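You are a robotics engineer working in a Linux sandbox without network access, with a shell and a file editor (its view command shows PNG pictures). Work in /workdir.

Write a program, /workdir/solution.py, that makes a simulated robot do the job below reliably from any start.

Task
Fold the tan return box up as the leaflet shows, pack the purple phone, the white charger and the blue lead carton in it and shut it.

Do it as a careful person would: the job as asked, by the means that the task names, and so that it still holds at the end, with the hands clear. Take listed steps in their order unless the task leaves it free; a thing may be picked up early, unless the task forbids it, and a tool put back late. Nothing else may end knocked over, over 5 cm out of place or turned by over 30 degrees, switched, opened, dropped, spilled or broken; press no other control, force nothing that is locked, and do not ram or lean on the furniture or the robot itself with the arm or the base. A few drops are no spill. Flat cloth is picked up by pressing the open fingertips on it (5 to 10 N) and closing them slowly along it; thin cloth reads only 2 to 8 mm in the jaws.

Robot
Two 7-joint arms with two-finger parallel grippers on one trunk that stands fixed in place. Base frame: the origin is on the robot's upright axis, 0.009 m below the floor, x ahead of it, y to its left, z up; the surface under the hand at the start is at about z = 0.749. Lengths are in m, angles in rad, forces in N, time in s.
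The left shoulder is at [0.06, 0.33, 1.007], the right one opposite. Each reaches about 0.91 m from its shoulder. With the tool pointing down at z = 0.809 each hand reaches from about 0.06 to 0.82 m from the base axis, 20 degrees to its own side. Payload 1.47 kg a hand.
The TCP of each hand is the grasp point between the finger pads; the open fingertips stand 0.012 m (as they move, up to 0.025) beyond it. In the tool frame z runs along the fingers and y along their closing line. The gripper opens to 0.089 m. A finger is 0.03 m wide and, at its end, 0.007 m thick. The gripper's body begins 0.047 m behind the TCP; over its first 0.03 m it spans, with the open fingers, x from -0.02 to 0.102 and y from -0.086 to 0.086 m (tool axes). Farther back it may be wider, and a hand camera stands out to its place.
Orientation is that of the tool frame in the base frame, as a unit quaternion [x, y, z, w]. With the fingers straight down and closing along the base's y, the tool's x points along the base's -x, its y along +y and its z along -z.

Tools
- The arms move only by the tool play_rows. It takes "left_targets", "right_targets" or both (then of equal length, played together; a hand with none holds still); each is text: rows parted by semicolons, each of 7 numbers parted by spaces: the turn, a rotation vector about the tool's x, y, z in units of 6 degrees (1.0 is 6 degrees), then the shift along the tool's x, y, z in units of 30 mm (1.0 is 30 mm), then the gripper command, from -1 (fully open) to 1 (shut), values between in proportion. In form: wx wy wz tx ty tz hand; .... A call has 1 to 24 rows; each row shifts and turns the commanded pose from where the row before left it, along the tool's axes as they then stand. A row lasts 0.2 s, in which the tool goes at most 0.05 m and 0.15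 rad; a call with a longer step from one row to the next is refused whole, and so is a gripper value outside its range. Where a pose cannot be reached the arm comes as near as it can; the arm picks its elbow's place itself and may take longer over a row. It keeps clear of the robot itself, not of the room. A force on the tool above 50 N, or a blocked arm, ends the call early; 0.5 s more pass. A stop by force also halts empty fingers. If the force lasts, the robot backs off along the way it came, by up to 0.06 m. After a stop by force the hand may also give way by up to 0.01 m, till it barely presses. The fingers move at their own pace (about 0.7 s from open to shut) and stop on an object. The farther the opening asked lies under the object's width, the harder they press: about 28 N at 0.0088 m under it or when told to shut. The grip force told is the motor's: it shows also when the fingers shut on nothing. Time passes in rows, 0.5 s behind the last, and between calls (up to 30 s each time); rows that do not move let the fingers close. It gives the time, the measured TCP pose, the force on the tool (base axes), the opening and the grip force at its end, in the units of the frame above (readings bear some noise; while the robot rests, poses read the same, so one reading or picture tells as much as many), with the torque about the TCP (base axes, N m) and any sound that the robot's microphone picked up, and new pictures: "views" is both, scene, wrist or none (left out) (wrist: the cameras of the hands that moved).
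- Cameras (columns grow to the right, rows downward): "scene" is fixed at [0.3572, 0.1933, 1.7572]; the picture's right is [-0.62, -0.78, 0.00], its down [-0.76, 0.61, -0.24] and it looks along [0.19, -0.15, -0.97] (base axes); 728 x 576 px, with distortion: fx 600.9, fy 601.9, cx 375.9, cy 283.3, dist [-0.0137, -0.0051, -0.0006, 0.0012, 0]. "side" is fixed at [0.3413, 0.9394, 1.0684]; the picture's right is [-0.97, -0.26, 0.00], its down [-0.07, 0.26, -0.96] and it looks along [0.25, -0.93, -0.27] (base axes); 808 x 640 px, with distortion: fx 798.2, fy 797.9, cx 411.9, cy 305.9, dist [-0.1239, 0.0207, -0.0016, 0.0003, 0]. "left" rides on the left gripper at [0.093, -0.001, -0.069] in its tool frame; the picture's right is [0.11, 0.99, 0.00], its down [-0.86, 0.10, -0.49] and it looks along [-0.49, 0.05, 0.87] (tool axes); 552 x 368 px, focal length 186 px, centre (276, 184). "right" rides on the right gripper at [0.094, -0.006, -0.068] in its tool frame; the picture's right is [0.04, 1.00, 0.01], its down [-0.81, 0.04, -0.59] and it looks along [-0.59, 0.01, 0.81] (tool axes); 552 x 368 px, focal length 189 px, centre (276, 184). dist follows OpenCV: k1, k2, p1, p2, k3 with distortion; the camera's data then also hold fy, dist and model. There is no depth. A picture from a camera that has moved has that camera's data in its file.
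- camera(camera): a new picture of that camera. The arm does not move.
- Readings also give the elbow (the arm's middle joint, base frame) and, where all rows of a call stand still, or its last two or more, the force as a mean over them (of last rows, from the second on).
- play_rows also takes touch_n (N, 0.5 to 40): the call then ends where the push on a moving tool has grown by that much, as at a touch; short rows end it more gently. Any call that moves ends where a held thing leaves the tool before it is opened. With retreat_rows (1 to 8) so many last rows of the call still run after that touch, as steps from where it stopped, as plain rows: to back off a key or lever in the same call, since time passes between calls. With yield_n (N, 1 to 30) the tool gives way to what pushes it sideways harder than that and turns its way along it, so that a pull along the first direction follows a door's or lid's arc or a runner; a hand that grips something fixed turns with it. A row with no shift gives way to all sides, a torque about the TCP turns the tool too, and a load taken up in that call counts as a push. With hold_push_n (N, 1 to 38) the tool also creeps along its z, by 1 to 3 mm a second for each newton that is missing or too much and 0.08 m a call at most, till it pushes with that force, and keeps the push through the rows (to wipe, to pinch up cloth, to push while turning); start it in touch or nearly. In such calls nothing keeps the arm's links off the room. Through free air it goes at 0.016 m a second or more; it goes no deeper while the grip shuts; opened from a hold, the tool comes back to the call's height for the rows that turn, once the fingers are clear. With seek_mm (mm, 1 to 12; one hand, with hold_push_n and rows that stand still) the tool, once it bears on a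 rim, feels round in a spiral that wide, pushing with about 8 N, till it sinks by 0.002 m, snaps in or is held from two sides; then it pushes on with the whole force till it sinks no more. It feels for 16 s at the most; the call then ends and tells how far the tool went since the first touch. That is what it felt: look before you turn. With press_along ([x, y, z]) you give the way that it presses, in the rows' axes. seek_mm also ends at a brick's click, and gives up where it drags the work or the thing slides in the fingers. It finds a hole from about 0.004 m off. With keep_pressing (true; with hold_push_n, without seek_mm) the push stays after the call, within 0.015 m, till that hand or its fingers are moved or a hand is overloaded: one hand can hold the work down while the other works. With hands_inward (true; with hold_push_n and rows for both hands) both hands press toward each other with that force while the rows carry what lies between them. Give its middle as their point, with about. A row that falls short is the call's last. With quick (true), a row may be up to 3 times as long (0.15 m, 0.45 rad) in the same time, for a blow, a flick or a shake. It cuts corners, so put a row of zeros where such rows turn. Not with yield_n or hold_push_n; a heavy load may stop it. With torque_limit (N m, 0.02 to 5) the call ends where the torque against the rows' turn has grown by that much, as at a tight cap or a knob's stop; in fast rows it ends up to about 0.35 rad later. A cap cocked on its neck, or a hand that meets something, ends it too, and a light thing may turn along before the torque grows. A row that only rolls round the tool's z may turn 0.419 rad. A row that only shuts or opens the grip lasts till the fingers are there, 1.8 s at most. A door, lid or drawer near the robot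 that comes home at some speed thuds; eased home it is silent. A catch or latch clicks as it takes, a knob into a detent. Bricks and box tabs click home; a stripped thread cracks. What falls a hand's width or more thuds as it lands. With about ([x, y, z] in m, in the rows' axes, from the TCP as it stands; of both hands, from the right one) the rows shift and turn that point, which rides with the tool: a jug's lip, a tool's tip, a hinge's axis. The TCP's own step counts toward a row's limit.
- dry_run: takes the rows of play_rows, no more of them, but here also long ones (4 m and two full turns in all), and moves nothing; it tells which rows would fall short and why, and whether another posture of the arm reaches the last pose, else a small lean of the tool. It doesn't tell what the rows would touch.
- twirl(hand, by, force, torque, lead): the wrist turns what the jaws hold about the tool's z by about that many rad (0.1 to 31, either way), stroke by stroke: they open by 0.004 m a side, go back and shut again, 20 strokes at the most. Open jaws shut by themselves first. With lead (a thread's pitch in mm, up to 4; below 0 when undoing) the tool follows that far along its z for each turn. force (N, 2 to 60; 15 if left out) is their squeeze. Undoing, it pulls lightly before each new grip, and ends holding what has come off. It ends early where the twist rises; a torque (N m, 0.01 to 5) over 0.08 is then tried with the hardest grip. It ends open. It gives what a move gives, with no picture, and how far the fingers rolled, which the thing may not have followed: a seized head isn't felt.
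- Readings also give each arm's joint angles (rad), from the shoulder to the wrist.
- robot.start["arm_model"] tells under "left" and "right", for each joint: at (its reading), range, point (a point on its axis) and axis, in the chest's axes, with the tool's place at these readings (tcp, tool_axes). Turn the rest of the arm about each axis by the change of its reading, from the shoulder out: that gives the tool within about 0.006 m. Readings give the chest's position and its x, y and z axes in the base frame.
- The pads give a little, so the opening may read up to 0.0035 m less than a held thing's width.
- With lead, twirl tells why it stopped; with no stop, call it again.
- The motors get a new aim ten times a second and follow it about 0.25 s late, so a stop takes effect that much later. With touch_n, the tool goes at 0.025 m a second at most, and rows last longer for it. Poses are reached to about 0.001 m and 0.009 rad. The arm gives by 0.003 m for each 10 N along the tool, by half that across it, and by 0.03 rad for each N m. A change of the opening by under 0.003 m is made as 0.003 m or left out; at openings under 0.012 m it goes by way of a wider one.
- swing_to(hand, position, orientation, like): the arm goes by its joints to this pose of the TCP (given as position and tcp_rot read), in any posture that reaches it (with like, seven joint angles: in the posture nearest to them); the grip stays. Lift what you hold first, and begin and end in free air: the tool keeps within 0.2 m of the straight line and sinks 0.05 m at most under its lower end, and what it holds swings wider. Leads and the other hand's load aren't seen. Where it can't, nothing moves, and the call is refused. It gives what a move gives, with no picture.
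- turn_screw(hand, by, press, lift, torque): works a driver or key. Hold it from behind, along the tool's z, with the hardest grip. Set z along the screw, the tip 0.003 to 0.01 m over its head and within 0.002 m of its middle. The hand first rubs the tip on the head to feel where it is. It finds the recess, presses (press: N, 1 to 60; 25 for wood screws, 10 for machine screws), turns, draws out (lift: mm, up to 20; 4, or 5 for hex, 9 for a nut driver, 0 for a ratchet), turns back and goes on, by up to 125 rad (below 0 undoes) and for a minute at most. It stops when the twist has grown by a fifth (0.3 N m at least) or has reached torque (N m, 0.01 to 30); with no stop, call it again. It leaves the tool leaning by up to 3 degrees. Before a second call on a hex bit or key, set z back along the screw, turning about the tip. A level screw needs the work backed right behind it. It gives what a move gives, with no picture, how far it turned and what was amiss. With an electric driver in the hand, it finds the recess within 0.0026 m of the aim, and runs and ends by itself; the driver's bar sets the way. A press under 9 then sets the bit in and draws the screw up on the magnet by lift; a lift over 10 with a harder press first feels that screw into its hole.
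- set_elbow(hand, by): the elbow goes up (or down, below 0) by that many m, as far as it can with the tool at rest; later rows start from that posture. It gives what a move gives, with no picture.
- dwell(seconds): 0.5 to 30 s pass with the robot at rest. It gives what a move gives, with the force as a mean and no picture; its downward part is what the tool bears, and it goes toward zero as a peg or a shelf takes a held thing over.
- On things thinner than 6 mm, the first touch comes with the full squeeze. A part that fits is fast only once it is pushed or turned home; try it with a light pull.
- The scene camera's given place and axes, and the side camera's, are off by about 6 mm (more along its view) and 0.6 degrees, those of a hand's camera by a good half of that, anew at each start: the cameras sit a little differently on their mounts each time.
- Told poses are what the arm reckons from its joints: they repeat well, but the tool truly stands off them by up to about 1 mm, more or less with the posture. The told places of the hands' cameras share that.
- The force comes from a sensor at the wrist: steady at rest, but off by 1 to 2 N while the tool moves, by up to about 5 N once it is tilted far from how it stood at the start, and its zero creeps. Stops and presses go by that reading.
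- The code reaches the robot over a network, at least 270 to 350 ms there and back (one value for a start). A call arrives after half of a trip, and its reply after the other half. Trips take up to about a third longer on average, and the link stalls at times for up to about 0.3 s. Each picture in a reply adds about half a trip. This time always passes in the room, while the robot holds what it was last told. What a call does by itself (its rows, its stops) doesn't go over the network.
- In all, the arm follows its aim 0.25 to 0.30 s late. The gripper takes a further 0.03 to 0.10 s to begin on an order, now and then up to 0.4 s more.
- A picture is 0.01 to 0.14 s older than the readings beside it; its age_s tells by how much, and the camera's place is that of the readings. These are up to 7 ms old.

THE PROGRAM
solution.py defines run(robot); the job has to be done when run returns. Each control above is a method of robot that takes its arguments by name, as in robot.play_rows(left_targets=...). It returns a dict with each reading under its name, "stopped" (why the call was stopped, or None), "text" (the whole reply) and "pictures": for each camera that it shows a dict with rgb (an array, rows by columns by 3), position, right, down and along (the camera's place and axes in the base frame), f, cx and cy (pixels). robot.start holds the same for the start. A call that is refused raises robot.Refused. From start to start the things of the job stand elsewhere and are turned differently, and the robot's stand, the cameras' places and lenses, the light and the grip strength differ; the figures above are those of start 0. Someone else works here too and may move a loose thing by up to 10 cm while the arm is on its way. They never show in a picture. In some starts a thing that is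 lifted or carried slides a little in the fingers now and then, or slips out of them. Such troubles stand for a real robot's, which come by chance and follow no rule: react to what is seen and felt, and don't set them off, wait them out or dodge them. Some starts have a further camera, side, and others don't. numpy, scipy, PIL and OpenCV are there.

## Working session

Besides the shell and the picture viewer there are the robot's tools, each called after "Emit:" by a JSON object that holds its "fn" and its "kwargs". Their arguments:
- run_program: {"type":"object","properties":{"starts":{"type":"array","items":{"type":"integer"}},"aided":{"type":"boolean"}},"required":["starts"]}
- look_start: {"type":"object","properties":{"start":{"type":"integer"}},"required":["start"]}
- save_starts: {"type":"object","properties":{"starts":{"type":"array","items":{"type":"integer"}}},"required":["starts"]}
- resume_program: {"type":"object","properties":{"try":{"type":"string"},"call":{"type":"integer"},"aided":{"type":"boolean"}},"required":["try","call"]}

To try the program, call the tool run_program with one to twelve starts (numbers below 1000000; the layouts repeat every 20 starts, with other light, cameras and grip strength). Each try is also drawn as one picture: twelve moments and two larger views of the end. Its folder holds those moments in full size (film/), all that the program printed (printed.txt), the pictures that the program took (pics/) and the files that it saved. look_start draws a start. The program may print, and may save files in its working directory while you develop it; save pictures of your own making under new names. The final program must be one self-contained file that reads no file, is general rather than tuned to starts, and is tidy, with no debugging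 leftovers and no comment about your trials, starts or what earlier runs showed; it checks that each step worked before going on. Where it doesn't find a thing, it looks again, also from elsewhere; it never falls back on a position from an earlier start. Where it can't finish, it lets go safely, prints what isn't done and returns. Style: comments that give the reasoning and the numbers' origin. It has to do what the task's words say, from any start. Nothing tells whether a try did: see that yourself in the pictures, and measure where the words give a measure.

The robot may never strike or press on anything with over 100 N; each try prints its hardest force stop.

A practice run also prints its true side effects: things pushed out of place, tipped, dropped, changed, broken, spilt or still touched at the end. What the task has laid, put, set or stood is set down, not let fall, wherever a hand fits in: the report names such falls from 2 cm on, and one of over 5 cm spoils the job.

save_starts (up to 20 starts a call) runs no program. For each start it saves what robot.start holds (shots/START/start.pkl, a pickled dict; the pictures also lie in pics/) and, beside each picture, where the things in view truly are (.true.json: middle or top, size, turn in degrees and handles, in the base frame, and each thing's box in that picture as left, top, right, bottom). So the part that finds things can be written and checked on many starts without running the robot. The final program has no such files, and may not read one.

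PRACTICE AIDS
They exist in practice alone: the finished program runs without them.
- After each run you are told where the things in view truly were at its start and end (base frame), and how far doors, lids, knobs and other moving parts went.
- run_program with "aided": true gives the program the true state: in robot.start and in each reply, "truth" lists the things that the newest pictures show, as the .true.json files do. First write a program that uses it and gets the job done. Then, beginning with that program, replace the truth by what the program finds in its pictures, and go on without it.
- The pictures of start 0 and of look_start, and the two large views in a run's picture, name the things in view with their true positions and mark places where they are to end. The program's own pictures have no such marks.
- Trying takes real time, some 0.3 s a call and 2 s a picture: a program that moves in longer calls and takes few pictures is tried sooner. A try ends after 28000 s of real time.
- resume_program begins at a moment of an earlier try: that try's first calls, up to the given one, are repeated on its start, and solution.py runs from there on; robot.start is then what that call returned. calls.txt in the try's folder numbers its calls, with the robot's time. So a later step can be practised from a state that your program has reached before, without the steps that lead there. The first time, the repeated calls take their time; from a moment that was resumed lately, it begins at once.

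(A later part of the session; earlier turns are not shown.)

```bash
                              push=onward * crease.onward(angle) - inward * crease.along(angle))
                          for angle, lean, inward, onward in ((10, 8, 7, 0), (17, 8, 7, 3), (26, 10, 6, 4.5),
                                                              (38, 10, 3, 4.5), (52, 8, 0, 4.5), (66, 6, 0, 4.5),
                                                              (80, 3, 0, 4.5))],
                  *[pad(crease.point(angle, 8), 0, push=5 * crease.onward(angle))
                    for angle in np.linspace(95, to, 2 + (to > 110))])
        arms.wait(1)
        loaded = arms.force(LEFT)
        arms.move(LEFT, *[pad(crease.point(angle, 8), 0) for angle in np.linspace(to - 10, .45 * to, 6)],
                  pad(crease.point(.45 * to, 8) + 50 * Z, 0, 20))
        if norm(loaded - arms.force(LEFT)) < 1.5:
            raise Trouble(f"the {crease.name} didn't come up")
        self.angles[crease.name] = .52 * to

    def overbend(self, hand, crease, camera, start, stages):
        """Push a raised panel on with shut fingers through (angle, force) stages, let
        the crease take its set, and ease it back to upright."""
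        arms = self.arms
        axes = tool(camera)
        if arms.slack(hand, [Way(crease.point(start) + 15 * crease.outward, axes)]) < 10:
            axes = tool(camera, 15, camera)
        corner = (0, -PAD * np.sign(axes[:, 1] @ crease.outward), 0)

        def way(angle, force=0, off=0, up=0, step=10):
            point = crease.point(angle, 6) if angle > 90 else crease.point(angle) - 6 * Z
            return Way(point + off * crease.outward + up * Z, axes, 0, corner, step, force * crease.onward(angle))

        arms.move(hand, *[way(start, off=8, up=40, step=40)] * 2, way(start, off=8, step=14), way(start), way(90, 3),
                  *[way(angle, force) for angle, force in stages])
        arms.wait(2)
        arms.move(hand, *[way(angle) for angle in np.arange(stages[-1][0] - 8, 90, -16)], way(86), way(86, off=6),
                  way(86, off=6, up=40, step=20))
        self.angles[crease.name] = 90

    def ear(self, hand, side, end):
        """Sweep an ear of a standing side inward with shut fingers, far enough to stay at 90."""
        su, sv = SIDES[side], 1 if end == 'back' else -1
        axes = self.arms.leaning(hand, 90 * sv, vec(su * 150, sv * 118, 40))

        def way(angle, off=0, up=0, step=10):
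            along, outer = vec(-su * sin(angle), sv * cos(angle), 0), vec(su * cos(angle), sv * sin(angle), 0)
            # The fingers' corner keeps 33 from the crease; nearer, it would bend the side instead.
            to_middle = vec(su * PAD * np.clip((90 - angle) / 20, -1, 1), sv * 14, 0)
            return Way(vec(su * 97, sv * 70.8, 28 + up) + 33 * along + (CARD / 2 + off) * outer + to_middle,
                       axes, at=(0, 0, -10), step=step)

        self.arms.move(hand, *[way(0, 46, 48, 40)] * 2, way(0, 46, 0, 20))
        self.arms.move(hand, way(0, step=16), *[way(angle, step=12) for angle in np.linspace(19, 155, 8)])
        self.arms.wait(2.5)
        self.arms.move(hand, way(120), way(90, 3), way(90, 3, 48, 20))
        self.angles[f'{side} {end} ear'] = 90

    # ------------------------------------------------------------ the leaflet's steps

    def fold_side(self, side):
        crease = Crease(side + ' side', 30, 38)
        self.hold(RIGHT, -45)
        self.bend(crease, 90, 120)
        self.overbend(LEFT, crease, 90, 55, ((110, 5), (138, 8), (161, 15)))
        self.hover(LEFT, 0, 60, 90)
        self.measure(crease.name)

    def fold_back_ears(self):
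        self.hold(RIGHT, -45)
        for side in SIDES:
            self.ear(LEFT, side, 'back')
        self.hover(LEFT, 0, 60, 90)
        self.measure('right back ear', 'left back ear')

    def fold_front_ears(self):
        self.hold(LEFT, 50)
        self.hover(RIGHT, 0, -70, -90)
        self.look()
        for side in SIDES:
            self.ear(RIGHT, side, 'front')
            # Folding the ears pulls a side outward a little; a short hold rights it.
            self.overbend(RIGHT, Crease(side + ' side', -45, 38), -90, 75, ((92, 3),))
        self.hover(RIGHT, 0, -60, -90)
        self.measure('right front ear', 'left front ear', 'right side', 'left side')

    def raise_front(self):
        """Hook the front's free edge, bring the wall up and crease it over the ears."""
        arms = self.arms

        def pad(point, lean, step=10, push=(0, 0, 0)):
            return Way(point, tool(0, lean, -90), 44, (0, 22, 0), step, push)

        def edge(wall, rest):
            return front_point(wall, rest / 2, rest / 2, 36.3)

        self.hover(RIGHT, 0, -135, 0, 44)
        self.look()
        self.unsure |= {'front wall', 'wall top', 'inner wall'}
        arms.move(RIGHT, pad((0, -161, 60), 2, 40), pad((0, -161, 6), 2, 30), pad((0, -161, 0), 2, 3, -3 * Z))
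        # The pad pushes on the cut edge hard enough for friction to lift it.
        arms.move(RIGHT, pad((0, -155.2, 0), 2, 3, -3 * Z), *[pad((0, -155.2, 0), 2, 3, (0, 12, -3))] * 3,
                  *[pad(edge(wall, rest)[0], lean, push=force * vec(0, cos(wall), -sin(wall)))
                    for wall, rest, lean, force in ((1, 1, 2, 10), (3, 6, 3, 10), (4, 14, 5, 10), (5, 24, 7, 9),
                                                    (6, 34, 8, 8), (10, 42, 8, 7), (18, 45, 8, 6), (28, 45, 8, 6))])
        arms.wait(2)
        # Now that the edge stays off the table, the pad takes it again, deeper.
        arms.move(RIGHT, pad(edge(25, 10)[0], 8), pad(front_point(14, 0, 0, 40)[0], 8), pad((0, -158, 8), 8))
        ways = []
        for wall, rest, lean, force in ((16, 10, 10, 3), (28, 16, 12, 3), (42, 16, 10, 2), (56, 16, 6, 0)):
            point, onward = edge(wall, rest)
            ways.append(pad(point + 12 * tool(0, lean, -90)[:, 2], lean, push=2.5 * onward + force * Y))
        for *creases, force in ((70, 8, 8, 2.5), (82, 8, 8, 2.5), (91, 15, 9, 6), (91, 35, 10, 6), (91, 55, 10, 6)):
            point, onward = front_point(*creases, 24)
            ways.append(pad(point, 3, push=force * onward))
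        arms.move(RIGHT, *ways)
        arms.wait(2)
        loaded = arms.force(RIGHT)
        back = [front_point(*creases, 24, off)[0]
                for *creases, off in ((88, 45, 5, 0), (75, 38, 3, 0), (60, 33, 0, 0), (48, 28, 0, 4))]
        arms.move(RIGHT, *[pad(point, 3) for point in back], pad(back[-1] + (0, -5, 30), 3, 30))
        if norm(loaded - arms.force(RIGHT)) < 2:
            raise Trouble("the front wall didn't come up")
        self.angles.update({'front wall': 50, 'wall top': 31})

    def roll_front(self):
        """Roll the inner wall over the ears with shut fingers, till its tabs meet the bottom."""
        arms = self.arms

        def way(wall, top, inner, out=30, force=0, lean=0, off=0, up=0, step=10):
            # Once the inner wall points downward, the fingertips' other edge bears on it.
            past = wall + top + inner > 180 + lean
            point, onward = front_point(wall, top, inner, out - 2 * PAD * past, off)
            return Way(point + up * Z, tool(0, lean, -90), 0, (0, PAD if past else -PAD, 0), step,
                       force * onward - 2 * past * Z)

        arms.move(RIGHT, *[way(48, 28, 0, off=10, up=22)] * 3, way(48, 28, 0, off=10), way(48, 28, 0),
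                  way(65, 35, 4, force=2), way(80, 42, 6, force=3), way(91, 50, 8, force=5), way(91, 70, 10, 33, 6))
        arms.move(RIGHT, *[way(91, top, inner, out, 7.5, lean, step=4) for top, inner, out, lean in
                           ((92, 12, 37, 0), (97, 30, 38, 0), (97, 48, 39, 0), (96, 62, 39, -6))])
        arms.wait(2)
        arms.move(RIGHT, *[Way((0, v, z), tool(0), step=step) for v, z, step in
                           ((-40, 25, 20), (-36, 40, 10), (-45, 65, 10), (-80, 80, 12), (-110, 80, 15))])
        self.angles.update({'front wall': 52, 'wall top': 57, 'inner wall': 32})

    def lock_front(self):
        """Straddle the rolled front, squeeze it together and press its tabs home."""
        arms = self.arms

        def pad(point, lean, gap, step=10, push=(0, 0, 0), squeeze=0):
            return Way(point, tool(0, lean, -90), gap, (0, gap / 2, 0), step, push, squeeze)

        wall = Crease('front wall', -74.1, 38.1)
        # The outer pad stands the wall up; the leant hand keeps the other finger over the roll.
        arms.move(RIGHT, pad((0, -120, 70), 38, 0, 20), *[pad((0, -125, 60), 38, 60, 20)] * 2,
                  pad(wall.point(40, 4) - 4 * wall.onward(40), 38, 60, 15),
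                  *[pad(wall.point(angle, 6), 38, 60, push=3 * wall.onward(angle)) for angle in (55, 72, 89)])
        arms.move(RIGHT, *[pad(wall.point(89, 6), 38, gap, push=4 * Y) for gap in (52, 44, 38, 34, 34)],
                  pad(wall.point(89, 6), 0, 34, push=(0, 4, -4)))
        arms.move(RIGHT, *[pad((0, -77, z), 0, 34, 3, -8 * Z) for z in (22, 4, 4)], pad((0, -76, 5), 0, 34))
        for opening, gap in ((26, 31), (18, 23), (12, 17), (0, 10)):
            arms.move(RIGHT, *[pad((0, -75.5, 5), 0, gap, squeeze=gap - opening)] * 2)
        squeezed = arms.gap(RIGHT)
        arms.set_grip(RIGHT, 24)
        arms.move(RIGHT, Way((0, -70, 58), tool(0), 24, step=20))
        if squeezed > 13:
            raise Trouble("the front wall doesn't close up")
        arms.move(RIGHT, *[Way((0, -68, 55), tool(0))] * 2, Way((0, -68, 43), tool(0), step=5),
                  *[Way((0, -68, 41), tool(0), step=4, push=-22 * Z)] * 3)
        arms.move(RIGHT, Way((0, -68, 43), tool(0), step=4), Way((0, -68, 100), tool(0)))
        self.angles.update({'front wall': 89, 'wall top': 86, 'inner wall': 94})

    def fold_front(self):
        self.hold(LEFT, 50)
        self.raise_front()
        self.measure('front wall')
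        self.roll_front()
        self.measure('front wall')
        self.lock_front()
        self.measure('front wall')
        # The front no longer lies on the table, so the box may come nearer the right hand.
        self.place = self.place.moved(v=-np.clip(self.place.origin[1] - 10, 0, 90))

    def fold_wing(self, side):
        self.hold(RIGHT, 146, lean=42)
        self.bend(Crease(side + ' wing', 213, 29.5), 90, 108)
        self.overbend(LEFT, Crease(side + ' wing', 213, 29.5), 90, 55, ((138, 6), (165, 10)))
        self.hover(LEFT, 0, 213, 90)
        self.measure(side + ' wing')

    def fold_flap(self):
        """The flap is left springy: it presses on the front wall, and that holds the lid shut."""
        self.hold(RIGHT, 146, lean=42)
        self.hover(LEFT, 0, 280, 90, 44)
        self.hover(LEFT, 0, 280, 0, 44)
        self.bend(Crease('flap', 249.9, 29.7), 0, 108)

    def raise_back(self):
        """Stand the back wall up by the flap.  The hand pulls, so that the lid's own
        crease stays straight; then it bends the flap again and leaves the lid half open."""
        arms = self.arms

        def way(slope, lean=0, gap=0, off=(0, 0, 0), pull=0, step=25):
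            along = vec(0, cos(slope), sin(slope))
            return Way(vec(0, 74.1, CARD / 2) + 175.8 * along + off, tool(0, lean, -90), gap, (0, 0, 7), step,
                       pull * along)

        self.hold(RIGHT, -15, lean=24, force=22)
        self.hover(LEFT, 0, 240, 0, 44)
        self.look()
        arms.move(LEFT, way(0, gap=44, off=(0, 6, 45)), way(0, gap=44, off=(0, 6, 0), step=15),
                  *[way(0, gap=gap) for gap in (30, 18, 8)])
        arms.set_grip(LEFT, 0)
        if arms.gap(LEFT) < 1:
            raise Trouble("the fingers missed the flap")
        self.unsure.add('back wall')
        arms.move(LEFT, *[way(slope, pull=4) for slope in (0, 20, 35, 50, 65, 80, 90, 96)])
        arms.wait(2)
        arms.move(LEFT, *[way(slope, lean) for slope, lean in ((85, 0), (70, 0), (55, 10), (42, 25), (32, 42))])
        arms.wait(2)
        arms.move(LEFT, way(40, 25), way(48, 12))
        arms.wait(1.5)
        arms.set_grip(LEFT, 30)
        arms.move(LEFT, arms.here(LEFT, 45 * Z, step=25), Way((0, 260, 200), tool(0), 30))
        self.angles.update({'back wall': 43, 'flap': 50})
        self.measure('back wall')


EOF
cat > 9_dev.py <<'EOF'
# ======================================================== dev
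import pickle, sys, time
np.set_printoptions(precision=1,suppress=True,linewidth=200)
class Spy:
    def __init__(s,robot):
        s.r=robot; s.Refused=robot.Refused; s.T={}; s.k=0; s.n=BASE; s.pics=[]; s.f=open('trace.txt','w'); s.start=dict(robot.start); s.take(robot.start); s.job=None
    def take(s,o):
        s.k+=1
        for t in o.get('truth',[]) or []: s.T[t['name'].replace('tan return box ','').replace('tan return ','').replace('lid wing','wing').replace('lid flap','flap')]=dict(t,k=s.k)
    def where(s):
        f=sys._getframe(); o=[]
        while f:
            if f.f_code.co_name not in('where','call','play','move','move_both','run','w','line','<lambda>','set_grip','view','<listcomp>','attempt') and f.f_code.co_filename==Spy.where.__code__.co_filename: o.append(f.f_code.co_name)
            f=f.f_back
        return '<'.join(o[:3])
    def __getattr__(s,name):
        def w(**kw):
            o=getattr(s.r,name)(**kw); s.n+=1; s.take(o); j=s.job
            if j is None: return o
            if name=='camera':
                c=kw['camera']; p=dict(o['pictures'][c]); p['rgb']=cv2.imencode('.png',p['rgb'])[1]; a=j.arms
                pickle.dump(dict(n=s.n,cam=c,pic=p,T=dict(s.T),k=s.k,where=s.where(),frame=(*a.frame.origin,a.frame.yaw),angles=dict(j.angles),unsure=set(j.unsure),mounts=j.mounts,cast=j.casts[c],poses={h:(*a.pose(h),a.gap(h)) for h in HANDS},board=j.board),open('views.pkl','ab'))
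            else: j.arms.reading=o; s.line(name,o,kw)
            return o
        return w
    def line(s,name,o,kw):
        a=s.job.arms; ab=lambda n:''.join(w[0] for w in n.split()).upper() if n!='lid' else 'LID'; f=lambda v:','.join('%.1f'%x for x in v)
        extra=[l for l in o['text'].split('\n') if not re.match(r'(time_s|left_|right_|chest|(left|right) joints allow|stops so far)',l)]
        b=s.T.get('box')
        print(f'[{s.n}] {o["time_s"]:.0f}s {s.where()}',*[f'{h[0].upper() if h+"_targets" in kw else h[0]}:{f(a.tip(h))} F{f(a.force(h))} g{a.gap(h):.1f}/{a.grip_force(h):.0f}' for h in HANDS],'|',
          ' '.join(f'{ab(n)}={t["now"]:.0f}' for n,t in sorted(s.T.items()) if 'now' in t and t['k']==s.k and abs(t['now']-s.__dict__.setdefault('last',{}).get(n,0))>1.5),'| box '+f(a.frame.from_base(vec(*b['centre'])*1000)[:2])+' %.0f'%(b['yaw']-a.frame.yaw) if b and b['k']==s.k else '',*[e[:150] for e in extra],file=s.f,flush=True)
        for n,t in s.T.items():
            if 'now' in t and t['k']==s.k and abs(t['now']-s.last.get(n,0))>1.5: s.last[n]=t['now']
        pickle.dump((s.n,{k:v for k,v in o.items() if k not in('pictures','text')}),open('log.pkl','ab'))
def true_frame(T,z,k=None):
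    b=T['box']; P=[(0,0)]; Q=[b['centre'][:2]]
    for n,q in (('back wall',(0,74.1)),('front wall',(0,-74.1)),('left side',(-94,0)),('right side',(94,0)),('lid',(0,112.1)),('flap',(0,249.9))):
        if n in T and T[n]['k']>=b['k']-1 and abs(T[n]['pivot'][2]-b['centre'][2])<.002: P.append(q); Q.append(T[n]['pivot'][:2])
    P=np.array(P)@[1,1j]; Q=np.array(Q)@[1000,1000j]; y=b['yaw']
    if len(P)>1: y+=np.clip(wrap(np.degrees(np.angle(((Q-Q.mean())*np.conj(P-P.mean())).sum()))-y),-.5,.5)
    c=Q.mean()-P.mean()*np.exp(1j*np.radians(y)); return Frame(c.real,c.imag,z,y)
def pack_state(j):
    fr=lambda f:f and (*f.origin,f.yaw); a=j.arms
    d={k:v for k,v in j.__dict__.items() if k not in('robot','arms','place') and not callable(v) and k not in NOSAVE}
    return dict(d=d,place=fr(j.place),frame=fr(a.frame),arms={k:v for k,v in a.__dict__.items() if k not in('robot','reading','frame')})
def dev_job(robot,cls):
    spy=Spy(robot)
    if STATE:
        st=pickle.loads(STATE); spy.start=dict(spy.dwell(seconds=.5),pictures={},arm_model=None); j=cls(spy)
        j.__dict__.update(st['d']); j.arms.__dict__.update(st['arms']); j.arms.frame=Frame(*st['frame']); j.place=st['place'] and Frame(*st['place'])
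    else: j=cls(spy)
    spy.job=j; return spy,j
def mark(spy,j,name):
    pickle.dump((name,spy.n,pickle.dumps(pack_state(j))),open('states.pkl','ab')); print('=====',name,file=spy.f)
NOSAVE=()
EOF
cat > e1.py <<'EOF'
class Aided(Folder):
    def look(s):
        V=[s.view(h) for h in HANDS]; t=true_frame(s.robot.T,s.arms.frame.origin[2])
        skip=[n for n in PANELS if n in s.angles or n in s.unsure or 'ear' in n and s.angles or 'tab' in n and 'front wall' in s.angles]
        f=fit_box(V if s.mounts else V[:1],s.arms.frame,s.angles,skip) if 'back wall' not in s.angles else None
        print('   look',f and (t.from_base(f.origin)[:2],round(float(f.yaw-t.yaw),2)),file=s.robot.f); s.arms.frame=t
    def measure(s,*n): s.look()
    def items(s):
        s.let_go(); a=s.arms; c=a.frame.from_base(s.board.mean(0)); a.move(LEFT,s.aside(LEFT))
        for cam in (0,90,-60): s.hover(RIGHT,c[0]-20,c[1],cam,OPEN,130); s.view(RIGHT)
        a.move(RIGHT,s.aside(RIGHT)); s.view('scene')
def run(robot):
    spy,j=dev_job(robot,Aided); on=not FROM
    for name,*args in (('survey',),('slide',),('calibrate',),('items',),('fold_side','right'),('fold_side','left'),('fold_back_ears',),('fold_front_ears',),('fold_front',),('slide',),('fold_wing','right'),('fold_wing','left'),('fold_flap',),('raise_back',)):
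        tag=' '.join([name,*args]); on=on or tag==FROM
        if not on: continue
        mark(spy,j,tag)
        try: getattr(j,name)(*args)
        except Trouble as t: print('TROUBLE',tag,t); return
        if name=='calibrate': print('mounts',j.mounts,j.arms.height_error,j.arms.frame.origin,j.arms.frame.yaw,spy.T['box'])
EOF
cat > ../mk <<'EOF'
#!/usr/bin/env python3
"mk [driver|final] [run stage]"
import sys,glob,pickle
a=sys.argv; src=''.join(open(f).read() for f in sorted(glob.glob('/workdir/src/[1-8]_*.py')))
if a[1]!='final':
    st,base,frm=None,0,None
    if len(a)>2:
        d=glob.glob(f'/workdir/runs/{int(a[2]):03d}_*/')[0]; f=open(d+'states.pkl','rb'); frm=a[3]
        while st is None:
            name,n,s=pickle.load(f)
            if name==frm: st,base=s,n
        print('resume',d.split('/')[-2],'call',base)
    src+=f'\nSTATE={st!r}\nBASE={base}\nFROM={frm!r}\n'+open('/workdir/src/9_dev.py').read()+open(f'/workdir/src/{a[1]}.py').read()
open('/workdir/solution.py','w').write(src); compile(src,'solution.py','exec')
EOF
chmod +x ../mk; cd ..; ./mk e1; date
```

```text
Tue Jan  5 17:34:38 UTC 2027
```

Emit:
{"fn": "run_program", "kwargs": {"starts": [4], "aided": true}}

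```text
start 4: the program ran to its end; ended at 227 s after 114 calls; force stops 0; side effects: return box is still touched; picture: runs/052_start4/film.png
truly, at the start (base frame, m): tan return box middle [0.631, 0.17, 0.735], turned 11.0 degrees; purple phone middle [0.646, -0.148, 0.766], turned 151.0 degrees; tan return box inside top [0.631, 0.172, 0.736], turned 11.0 degrees; white charger middle [0.725, -0.114, 0.751], turned 61.0 degrees; blue lead carton middle [0.799, -0.127, 0.748], turned 89.0 degrees; red job board middle [0.719, -0.139, 0.745], turned 109.0 degrees; tan return box left side middle [0.52, 0.149, 0.735], turned to 0.0 degrees (shut 90.0, open 0.0); tan return box left back ear middle [0.503, 0.24, 0.735], turned to 0.0 degrees (shut 90.0, open 0.0); tan return box left front ear middle [0.537, 0.056, 0.735], turned to 0.0 degrees (shut 90.0, open 0.0); tan return box inner wall middle [0.656, 0.035, 0.735], turned to 0.0 degrees (shut 90.0, open 0.0); tan return box wall top middle [0.652, 0.056, 0.735], turned to 0.0 degrees (shut 90.0, open 0.0); tan return box left lid wing middle [0.495, 0.331, 0.735], turned to 0.0 degrees (shut 90.0, open 0.0); tan return box front wall middle [0.648, 0.078, 0.735], turned to -0.0 degrees (shut 90.0, open 0.0); tan return box back wall middle [0.614, 0.262, 0.735], turned to -0.0 degrees (shut 90.0, open 0.0)
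truly, at the end (base frame, m): tan return box middle [0.59, 0.159, 0.735], turned 10.0 degrees; purple phone middle [0.646, -0.148, 0.766], turned 151.0 degrees; tan return box inside top [0.59, 0.161, 0.736], turned 10.0 degrees; white charger middle [0.725, -0.114, 0.751], turned 61.0 degrees; blue lead carton middle [0.799, -0.127, 0.748], turned 89.0 degrees; tan return box back wall middle [0.573, 0.251, 0.735], turned to 0.0 degrees (shut 90.0, open 0.0); tan return box right front ear middle [0.676, 0.103, 0.758], turned to 90.7 degrees (shut 90.0, open 0.0); tan return box right back ear middle [0.653, 0.242, 0.758], turned to 90.2 degrees (shut 90.0, open 0.0); tan return box left back ear middle [0.502, 0.216, 0.758], turned to 88.3 degrees (shut 90.0, open 0.0); tan return box right side middle [0.686, 0.177, 0.753], turned to 77.7 degrees (shut 90.0, open 0.0); tan return box left side middle [0.493, 0.142, 0.753], turned to 77.6 degrees (shut 90.0, open 0.0); tan return box lid middle [0.558, 0.338, 0.735], turned to 0.0 degrees (shut 90.0, open 0.0); tan return box front wall middle [0.607, 0.067, 0.735], turned to -0.0 degrees (shut 90.0, open 0.0); tan return box wall top middle [0.61, 0.045, 0.735], turned to -0.0 degrees (shut 90.0, open 0.0); tan return box inner wall middle [0.614, 0.024, 0.735], turned to -0.0 degrees (shut 90.0, open 0.0); tan return box right lid wing middle [0.659, 0.358, 0.735], turned to 0.0 degrees (shut 90.0, open 0.0)
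truly, parts that move: tan return box left side turns from 90 (shut) to 0 (open) degrees: 0 at the start, 0 to 159.3 on the way, 77.6 at the end; tan return box left back ear turns from 90 (shut) to 0 (open) degrees: 0 at the start, -74.5 to 156.7 on the way, 88.3 at the end; tan return box left front ear turns from 90 (shut) to 0 (open) degrees: 0 at the start, -74.5 to 0 on the way, -37.7 at the end; tan return box inner wall turns from 90 (shut) to 0 (open) degrees: 0 at the start, 0 to 0 on the way, -0 at the end; tan return box wall top turns from 90 (shut) to 0 (open) degrees: 0 at the start, 0 to 0 on the way, -0 at the end; tan return box left lid wing turns from 90 (shut) to 0 (open) degrees: 0 at the start, 0 to 0 on the way, 0 at the end; tan return box front wall turns from 90 (shut) to 0 (open) degrees: -0 at the start, -0 to 0.1 on the way, -0 at the end; tan return box back wall turns from 90 (shut) to 0 (open) degrees: -0 at the start, -0 to -0 on the way, 0 at the end
mounts {'left': array([ 1.5, -0.2,  4.9,  0.1,  0.1,  0.1]), 'right': array([-0.9,  4.7,  1.3,  0.4,  0.1, -0.1])} {'left': 0.0, 'right': np.float64(0.15100013269386636)} [588.  158.3 732.6] 9.927513451200038 {'name': 'tan return box', 'centre': [0.589, 0.158, 0.735], 'size': [0.188, 0.148, 0.003], 'yaw': 10.0, 'tilt': 0, 'foot_top_z': [0.733, 0.736], 'k': 42}
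TROUBLE fold_front_ears right hand out of reach, approached as far as the arm can: row 3 (row 3: the arm is stretched; short by 0.007 m and 0.052 rad)
```

```bash
cd /workdir && ls && wc -l src/* && cat mk && cat src/1_base.py
```

```text
dev
mk
p
pics
runs
shots
solution.py
src
start0
v
  172 src/1_base.py
  238 src/2_vision.py
  211 src/4_arms.py
  470 src/5_fold.py
   55 src/9_dev.py
   20 src/e1.py
 1166 total
#!/usr/bin/env python3
"mk [driver|final] [run stage]"
import sys,glob,pickle
a=sys.argv; src=''.join(open(f).read() for f in sorted(glob.glob('/workdir/src/[1-8]_*.py')))
if a[1]!='final':
    st,base,frm=None,0,None
    if len(a)>2:
        d=glob.glob(f'/workdir/runs/{int(a[2]):03d}_*/')[0]; f=open(d+'states.pkl','rb'); frm=a[3]
        while st is None:
            name,n,s=pickle.load(f)
            if name==frm: st,base=s,n
        print('resume',d.split('/')[-2],'call',base)
    src+=f'\nSTATE={st!r}\nBASE={base}\nFROM={frm!r}\n'+open('/workdir/src/9_dev.py').read()+open(f'/workdir/src/{a[1]}.py').read()
open('/workdir/solution.py','w').write(src); compile(src,'solution.py','exec')
"""Fold the return box, pack the phone, the charger and the lead carton, shut it.

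One hand holds the card down while the other folds.  Folded card springs back
to about 0.57 of the largest angle that it was bent to, so whatever has to stand
by itself (sides, ears, wings) is first bent far past the right angle.

Lengths are in mm, angles in degrees and forces in N.  Most places are given in
the box's frame: its origin lies on the table under the middle of the box's
bottom, u runs to the box's right side, v toward its lid and z up.
"""
import re

import cv2
import numpy as np
from scipy.optimize import least_squares
from scipy.spatial.transform import Rotation

# ---------------------------------------------------------------- geometry

X, Y, Z = np.eye(3)
LEFT, RIGHT = HANDS = ('left', 'right')


class Trouble(Exception):
    """A step didn't come out as it should."""


def vec(*numbers):
    return np.array(numbers, float)


def cos(angle):
    return np.cos(np.radians(angle))


def sin(angle):
    return np.sin(np.radians(angle))


def norm(v):
    return np.linalg.norm(v, axis=-1)


def wrap(angle, period=360):
    return (angle + period / 2) % period - period / 2


def heading(azimuth):
    return vec(cos(azimuth), sin(azimuth), 0)


def azimuth(v):
    return np.degrees(np.arctan2(v[1], v[0]))


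def turn(rotation_vector):
    return Rotation.from_rotvec(np.radians(rotation_vector)).as_matrix()


def turn_vector(matrix):
    return np.degrees(Rotation.from_matrix(matrix).as_rotvec())


def tool(camera, lean=0, toward=0):
    """Tool axes: fingers down, the camera's side at azimuth `camera`, and then
    the wrist leant by `lean` toward azimuth `toward`."""
    return turn(lean * heading(toward + 90)) @ turn(camera * Z) @ np.diag([1., -1, -1])


class Frame:
    """A level frame in the robot's base frame."""

    def __init__(self, x=0., y=0., z=0., yaw=0.):
        self.origin, self.yaw, self.axes = vec(x, y, z), yaw, turn(yaw * Z)

    def to_base(self, points):
        return np.asarray(points, float) @ self.axes.T + self.origin

    def from_base(self, points):
        return (np.asarray(points, float) - self.origin) @ self.axes

    def moved(self, u=0., v=0., z=0., yaw=0.):
        return Frame(*self.to_base((u, v, z)), self.yaw + yaw)


class Prism:
    """A convex outline drawn out along z, then turned by `axes` and shifted."""

    def __init__(self, outline, height, axes, shift):
        low = np.c_[np.asarray(outline, float), np.zeros(len(outline))]
        out = np.cross(np.roll(low, -1, 0) - low, Z)
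        out *= np.sign(((low - low.mean(0)) * out).sum(1))[:, None] / norm(out)[:, None]
        self.low, self.high = low @ axes.T + shift, (low + height * Z) @ axes.T + shift
        self.normals = np.vstack([out, -Z, Z]) @ axes.T
        self.offsets = (self.normals * np.vstack([self.low, self.low[0], self.high[0]])).sum(1)

    def depth(self, eye, rays):
        """How far each ray goes from the eye till it meets the prism (inf: never)."""
        rate = rays @ self.normals.T
        cut = (self.offsets - self.normals @ eye) / np.where(rate == 0, 1e-12, rate)
        near = np.where(rate < 0, cut, 0).max(-1)
        return np.where(near < np.where(rate >= 0, cut, np.inf).min(-1), near, np.inf)

    def contour(self, eye, spacing):
        """Points on the rim as seen from the eye, each with the rim's direction
        there and a direction that leads off the prism across the line of sight."""
        n = len(self.low)
        faces_eye = self.normals @ eye > self.offsets
        middle = (self.low.mean(0) + self.high.mean(0)) / 2
        found = [np.zeros((0, 3, 3))]
        for i in range(n):
            j = (i + 1) % n
            for a, b, other in ((self.low[i], self.low[j], n), (self.high[i], self.high[j], n + 1),
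                                (self.low[j], self.high[j], j)):
                count = int(norm(b - a) / spacing)
                if count and faces_eye[i] != faces_eye[other]:
                    out = np.cross(b - a, a - eye)
                    out *= np.sign(out @ (a - middle)) / norm(out)
                    points = a + np.outer((np.arange(count) + .5) / count, b - a)
                    found.append(np.stack(np.broadcast_arrays(points, (b - a) / norm(b - a), out), 1))
        return np.concatenate(found)


# ---------------------------------------------------------------- the blank

CARD = 2.8          # thickness of the corrugated card; creases turn about its middle
BOARD_HEIGHT = 6    # of the red board that the three things lie on


def band(half_a, v_a, half_b, v_b):
    return [(-half_a, v_a), (half_a, v_a), (half_b, v_b), (-half_b, v_b)]


# The die-cut pattern as measured on the flat blank.  For each panel: the panel
# that it hangs on, a point of the crease, the azimuth in which it leaves the
# crease, and its outline.
PANELS = {
    'bottom': (None, (0, 0), 0, band(94, -74.1, 94, 74.1)),
    'front wall': ('bottom', (0, -74.1), -90, band(95, -74.1, 95, -112.2)),
    'wall top': ('front wall', (0, -112.2), -90, band(90.5, -112.2, 90.5, -118.9)),
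    'inner wall': ('wall top', (0, -118.9), -90, band(90.5, -118.9, 88, -155.2)),
    'back wall': ('bottom', (0, 74.1), 90, band(91.5, 74.1, 91.5, 112.1)),
    'lid': ('back wall', (0, 112.1), 90, band(89.5, 112.1, 89.5, 249.9)),
    'flap': ('lid', (0, 249.9), 90, band(84, 249.9, 73, 279.6)),
}
SIDES = {'right': 1, 'left': -1}
for _side, _sign in SIDES.items():
    for _name, _parent, _crease, _out, _outline in (
            ('side', 'bottom', (94, 0), 0, [(94, -70.8), (132, -70.8), (132, 70.8), (94, 70.8)]),
            ('back ear', _side + ' side', (94, 70.8), 90,
             [(97, 70.8), (130, 70.8), (130, 97), (120, 115.8), (97, 115.8)]),
            ('front ear', _side + ' side', (94, -70.8), -90,
             [(97, -70.8), (130, -70.8), (130, -101), (120, -119.6), (97, -119.6)]),
            ('tab', 'inner wall', (0, -155.2), -90, [(34, -155.2), (69, -155.2), (67, -158), (36, -158)]),
            ('wing', 'lid', (89.5, 0), 0,
             [(89.5, 118), (94, 119), (107, 130), (119, 151.6), (119, 232), (89.5, 242)])):
        PANELS[f'{_side} {_name}'] = (_parent, (_sign * _crease[0], _crease[1]), 90 + _sign * (_out - 90),
                                      [(_sign * u, v) for u, v in _outline])


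def box_prisms(frame, angles):
    """The panels in the base frame, with their creases bent by `angles` (0: flat)."""
    placed, prisms = {None: (frame.axes, frame.origin)}, {}
    for name, (parent, crease, out, outline) in PANELS.items():
        axes, shift = placed[parent]
        pivot = vec(*crease, CARD / 2)
        bent = axes @ turn(angles.get(name, 0) * heading(out - 90))
        placed[name] = bent, shift + axes @ pivot - bent @ pivot
        prisms[name] = Prism(outline, CARD, *placed[name])
    return prisms
```

```bash
cd /workdir && cat src/2_vision.py
```

```text
# ---------------------------------------------------------------- seeing the box

def ramp(x, zero, one):
    return np.clip((x - zero) / (one - zero), 0, 1)


def colour_cast(rgb):
    """The camera's tint: table, walls and robot are grey and fill most of a picture."""
    pixels = cv2.blur(rgb, (5, 5))[::3, ::3].reshape(-1, 3).astype(float)
    pixels = pixels[(pixels.min(1) > 45) & (pixels.max(1) < 248)]
    tints = np.log(pixels[:, [0, 2]] / pixels[:, [1]])
    tints = tints[tints[:, 0] - tints[:, 1] < np.percentile(tints[:, 0] - tints[:, 1], 20) + .2]
    mode = tints[np.argmin(norm(tints - np.median(tints, 0)))]
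    for radius in (.15, .1, .06, .06):
        mode = tints[norm(tints - mode) < radius].mean(0)
    return np.exp([mode[0], 0, mode[1]]).astype(np.float32)


class View:
    """A picture with its camera's geometry and the tint taken out."""

    def __init__(self, picture, cast, mount=np.zeros(6)):
        self.rgb = picture['rgb'].astype(np.float32) / cast
        self.focus = vec(picture['f'], picture.get('fy', picture['f']))
        self.centre = vec(picture['cx'], picture['cy'])
        self.dist = vec(*picture.get('dist', np.zeros(5)))
        self.told_eye = 1000 * vec(*picture['position'])
        self.told_axes = np.array([picture[k] for k in ('right', 'down', 'along')], float).T
        self.remount(mount)
        red, green, blue = cv2.split(cv2.GaussianBlur(self.rgb, (0, 0), .7) + 4)
        self.grey = (red + green + blue) / 3
        self.warm, self.yellow = np.log(red / green), np.log(green / blue)
        # Against grey, the card's (warm, yellow) is about (0.15, 0.24), the board's
        # (0.7, 0.08); the floor is brown too, but far darker.
        along, across = .53 * self.warm + .85 * self.yellow, .85 * self.warm - .53 * self.yellow
        self.lit = ramp(self.grey / np.percentile(self.grey, 80), .22, .32)
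        self.tan = ramp(along, .06, .24) * ramp(abs(across) - .15 * along, .14, .06) * self.lit
        self.red = ramp(self.warm, .3, .5) * ramp(abs(self.yellow - .08), .4, .25) * ramp(across, .15, .3)

    def remount(self, mount):
        """Correct the told camera by a shift and a turn in its own axes."""
        self.eye = self.told_eye + self.told_axes @ mount[:3]
        self.axes = self.told_axes @ turn(mount[3:])

    def distort(self, x, y):
        k1, k2, p1, p2, k3 = self.dist
        r = np.minimum(x * x + y * y, 2)
        gain = 1 + r * (k1 + r * (k2 + r * k3))
        return np.stack([x * gain + 2 * p1 * x * y + p2 * (r + 2 * x * x),
                         y * gain + 2 * p2 * x * y + p1 * (r + 2 * y * y)], -1)

    def project(self, points):
        local = (points - self.eye) @ self.axes
        depth = np.maximum(local[..., 2], 1)
        return self.centre + self.focus * self.distort(local[..., 0] / depth, local[..., 1] / depth)

    def rays(self, pixels):
        wanted = (pixels - self.centre) / self.focus
        flat = wanted.copy()
        for _ in range(4):
            flat += wanted - self.distort(flat[..., 0], flat[..., 1])
        rays = np.concatenate([flat, np.ones_like(flat[..., :1])], -1) @ self.axes.T
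        return rays / norm(rays)[..., None]

    def shows(self, pixels, margin=0):
        return ((pixels >= margin) & (pixels <= vec(*self.grey.shape[::-1]) - 1 - margin)).all(-1)

    def rim(self, contour):
        """A contour's pixels and its outward normals in the picture."""
        pixels = self.project(contour[:, 0])
        normals = (self.project(contour[:, 0] + contour[:, 1]) - pixels)[:, ::-1] * (1, -1)
        side = np.sign(((self.project(contour[:, 0] + contour[:, 2]) - pixels) * normals).sum(1))
        return pixels, normals * (side / np.maximum(norm(normals), 1e-9))[:, None]


def sample(image, pixels):
    """The image at a 2-D array of pixel places; 0 outside."""
    pixels = np.clip(pixels, -9, 9999).astype(np.float32)
    return cv2.remap(image.astype(np.float32), pixels[..., 0], pixels[..., 1], cv2.INTER_LINEAR)


def across(image, pixels, normals, steps):
    """Profiles of the image along the normals."""
    return sample(image, pixels[:, None] + steps[..., None] * normals[:, None])


def plane(us, vs, z=0.):
    return np.stack(np.broadcast_arrays(us[:, None], vs[None, :], z), -1).astype(float)


def sharpen(view, pixels, normals):
    """Move edge points to the middle of the colour step that lies within 2 pixels."""
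    steps = np.arange(-2.25, 2.3, .5)
    for _ in range(2):
        weight = (np.diff(across(view.rgb, pixels, normals, steps), axis=1) ** 2).sum(2) + 1e-6
        pixels = pixels + normals * (weight @ (steps[1:] - .25) / weight.sum(1))[:, None]
    return pixels


def match_outline(view, frame, angles, skip, reach):
    """Pair points of the box's outline with the card's edge, sought `reach` mm round.

    Gives the points (box frame), the edge's pixels, the normals, and how many
    points should have shown.  Panels in `skip` only hide others.
    """
    prisms = box_prisms(frame, angles)
    contour = np.concatenate([p.contour(view.eye, 4) for name, p in prisms.items() if name not in skip])
    pixels, normals = view.rim(contour)
    free = view.shows(pixels, 6)
    probes = view.rays(pixels[:, None] + vec(1, 4)[:, None] * normals[:, None])
    for prism in prisms.values():
        free &= np.isinf(prism.depth(view.eye, probes)).all(1)
    points, pixels, normals = contour[free, 0], pixels[free], normals[free]
    if not len(points):
        return points, pixels, normals, 0
    span = np.clip(reach * view.focus[0] / ((points - view.eye) @ view.axes[:, 2]), 2.5, 30)
    steps = np.arange(-33., 34)
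    tan = across(view.tan, pixels, normals, steps)
    drop = cv2.filter2D(tan, -1, vec(1, 1, 1, 0, -1, -1, -1)[None] / 3)
    drop *= (abs(steps) <= span[:, None]) * (1 - .25 * abs(steps) / span[:, None])
    edge = sharpen(view, pixels + steps[drop.argmax(1), None] * normals, normals)
    # Where the black fingers cover the card, nothing is expected and nothing found.
    expected = across(view.lit, pixels, normals, vec(-3)[None])[:, 0] > .5
    found = expected & (drop.max(1) > .4) & view.shows(edge, 5)
    return frame.from_base(points[found]), edge[found], normals[found], expected.sum()


def misfit(view, frame, match):
    points, edge, normals, _ = match
    return ((view.project(frame.to_base(points)) - edge) * normals).sum(1)


def fit_box(views, frame, angles, skip=(), reach=12, free_z=False):
    """Fit the box's place to its outline; None where the outline doesn't bear it out."""
    for span in (reach, reach / 2, 3, 3):
        matches = [match_outline(view, frame, angles, skip, span) for view in views]

        def errors(change):
            moved = frame.moved(*change * (1, 1, free_z, 1))
            return np.concatenate([misfit(v, moved, m) for v, m in zip(views, matches)] + [.02 * change])

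        best = least_squares(errors, np.zeros(4), loss='cauchy', f_scale=max(.7, span / 4)).x
        rest = errors(best)
        slopes = np.array([errors(best + d) - rest for d in np.eye(4)[[0, 1, 3]]])
        frame = frame.moved(*best * (1, 1, free_z, 1))
    good = abs(rest) < (3 if free_z else 1.5)
    # Edges that all run one way would agree with a box that has slid along them.
    doubt = np.sqrt(np.diag(np.linalg.inv(slopes[:, good] @ slopes[:, good].T + 1e-6 * np.eye(3))))
    if good.sum() < max(30, .45 * sum(m[3] for m in matches)) or doubt.max() > .8:
        return None
    return frame


def search_box(views, frame, angles, reach):
    """Seek the box within `reach` of the frame, turned any way, by its tan shape."""
    cell, half = 5, 340
    steps = np.arange(-half, half + 1, cell)
    wide = np.arange(-half - reach, half + reach + 1, cell)
    prisms, pairs = box_prisms(frame, angles).values(), []
    for view in views:
        rays = frame.to_base(plane(steps, steps)) - view.eye
        shape = np.any([np.isfinite(p.depth(view.eye, rays)) for p in prisms], 0).astype(np.float32)
        pixels = view.project(frame.to_base(plane(wide, wide)))
        pairs.append((sample(view.tan - .3 * view.lit, pixels), 2 * shape - cv2.dilate(shape, np.ones((13, 13)))))
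    best = -np.inf, frame
    for yaw in range(-180, 180, 3):
        spin = cv2.getRotationMatrix2D((half / cell, half / cell), yaw, 1)
        score = sum(cv2.matchTemplate(seen, cv2.warpAffine(shape, spin, shape.shape), cv2.TM_CCORR)
                    for seen, shape in pairs)
        if score.max() > best[0]:
            u, v = cell * vec(*np.unravel_index(score.argmax(), score.shape)) - reach
            best = score.max(), frame.moved(u, v, 0, yaw)
    return best[1]


def calibrate(views, frame):
    """Find how both hand cameras truly sit, from views of the flat blank.

    The told mounts are off by about 3 mm and 0.35 degrees, more than the folds
    allow.  The blank's size and the table's felt height fix a camera's height
    and tilt, and views with the hand turned round fix the rest.
    """
    spread = np.tile(vec(3, 3, 3, .35, .35, .35), 2)
    state = np.zeros(15)

    def apply(state):
        for hand, mount in zip(HANDS, state[3:].reshape(2, 6)):
            for view in views[hand]:
                view.remount(mount)
        return frame.moved(*state[:2], 0, state[2])

    every = views[LEFT] + views[RIGHT]
    for span in (14, 7, 3, 3):
        now = apply(state)
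        matches = [match_outline(view, now, {}, (), span) for view in every]

        def errors(state):
            moved = apply(state)
            return np.concatenate([misfit(v, moved, m) for v, m in zip(every, matches)] + [state[3:] / spread])

        state = least_squares(errors, state, loss='soft_l1', f_scale=span / 8).x
    if (abs(errors(state)) < 1.2).sum() < .5 * sum(m[3] for m in matches):
        raise Trouble("the hand cameras' views of the blank don't agree")
    return dict(zip(HANDS, state[3:].reshape(2, 6))), apply(state)


def find_table_edge(views, box):
    """A frame on the table's near edge, x into the table: the line before the
    box along which the dark floor meets the light top."""
    xs, ys = np.arange(-400., 0, 3), np.arange(-250., 300, 10)
    best = 0, None
    for yaw in np.arange(-30, 30.1, .5):
        frame = Frame(*box.origin, yaw)
        rises = []
        for view in views:
            pixels = view.project(frame.to_base(plane(xs, ys)))
            light, shown = np.log(sample(view.grey, pixels) + 1), view.shows(pixels, 1)
            rises.append(np.clip(light[4:] - light[:-4], 0, 1) * (shown[4:] & shown[:-4]))
        score = (np.max(rises, 0) + .2 * np.mean(rises, 0)).mean(1)
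        if score.max() > best[0]:
            best = score.max(), frame.moved(xs[score.argmax() + 2])
    return best[1] if best[0] > .35 else None


def find_board(views, box):
    """The corners of the red board: the largest red patch near the box's front."""
    steps = np.arange(-500., 500, 4)
    points = box.to_base((0, -250, 0)) + plane(steps, steps, BOARD_HEIGHT)
    red = np.max([sample(view.red, view.project(points)) for view in views], 0) > .5
    red = cv2.morphologyEx(red.astype(np.uint8), cv2.MORPH_OPEN, np.ones((3, 3)))
    count, labels, stats, _ = cv2.connectedComponentsWithStats(cv2.dilate(red, np.ones((7, 7))))
    if count < 2 or stats[1:, 4].max() < 900:
        return None
    patch = points[(labels == 1 + stats[1:, 4].argmax()) & (red > 0)]
    corners = cv2.boxPoints(cv2.minAreaRect(patch[:, :2].astype(np.float32)))
    return np.c_[corners, np.full(4, patch[0, 2])]
```

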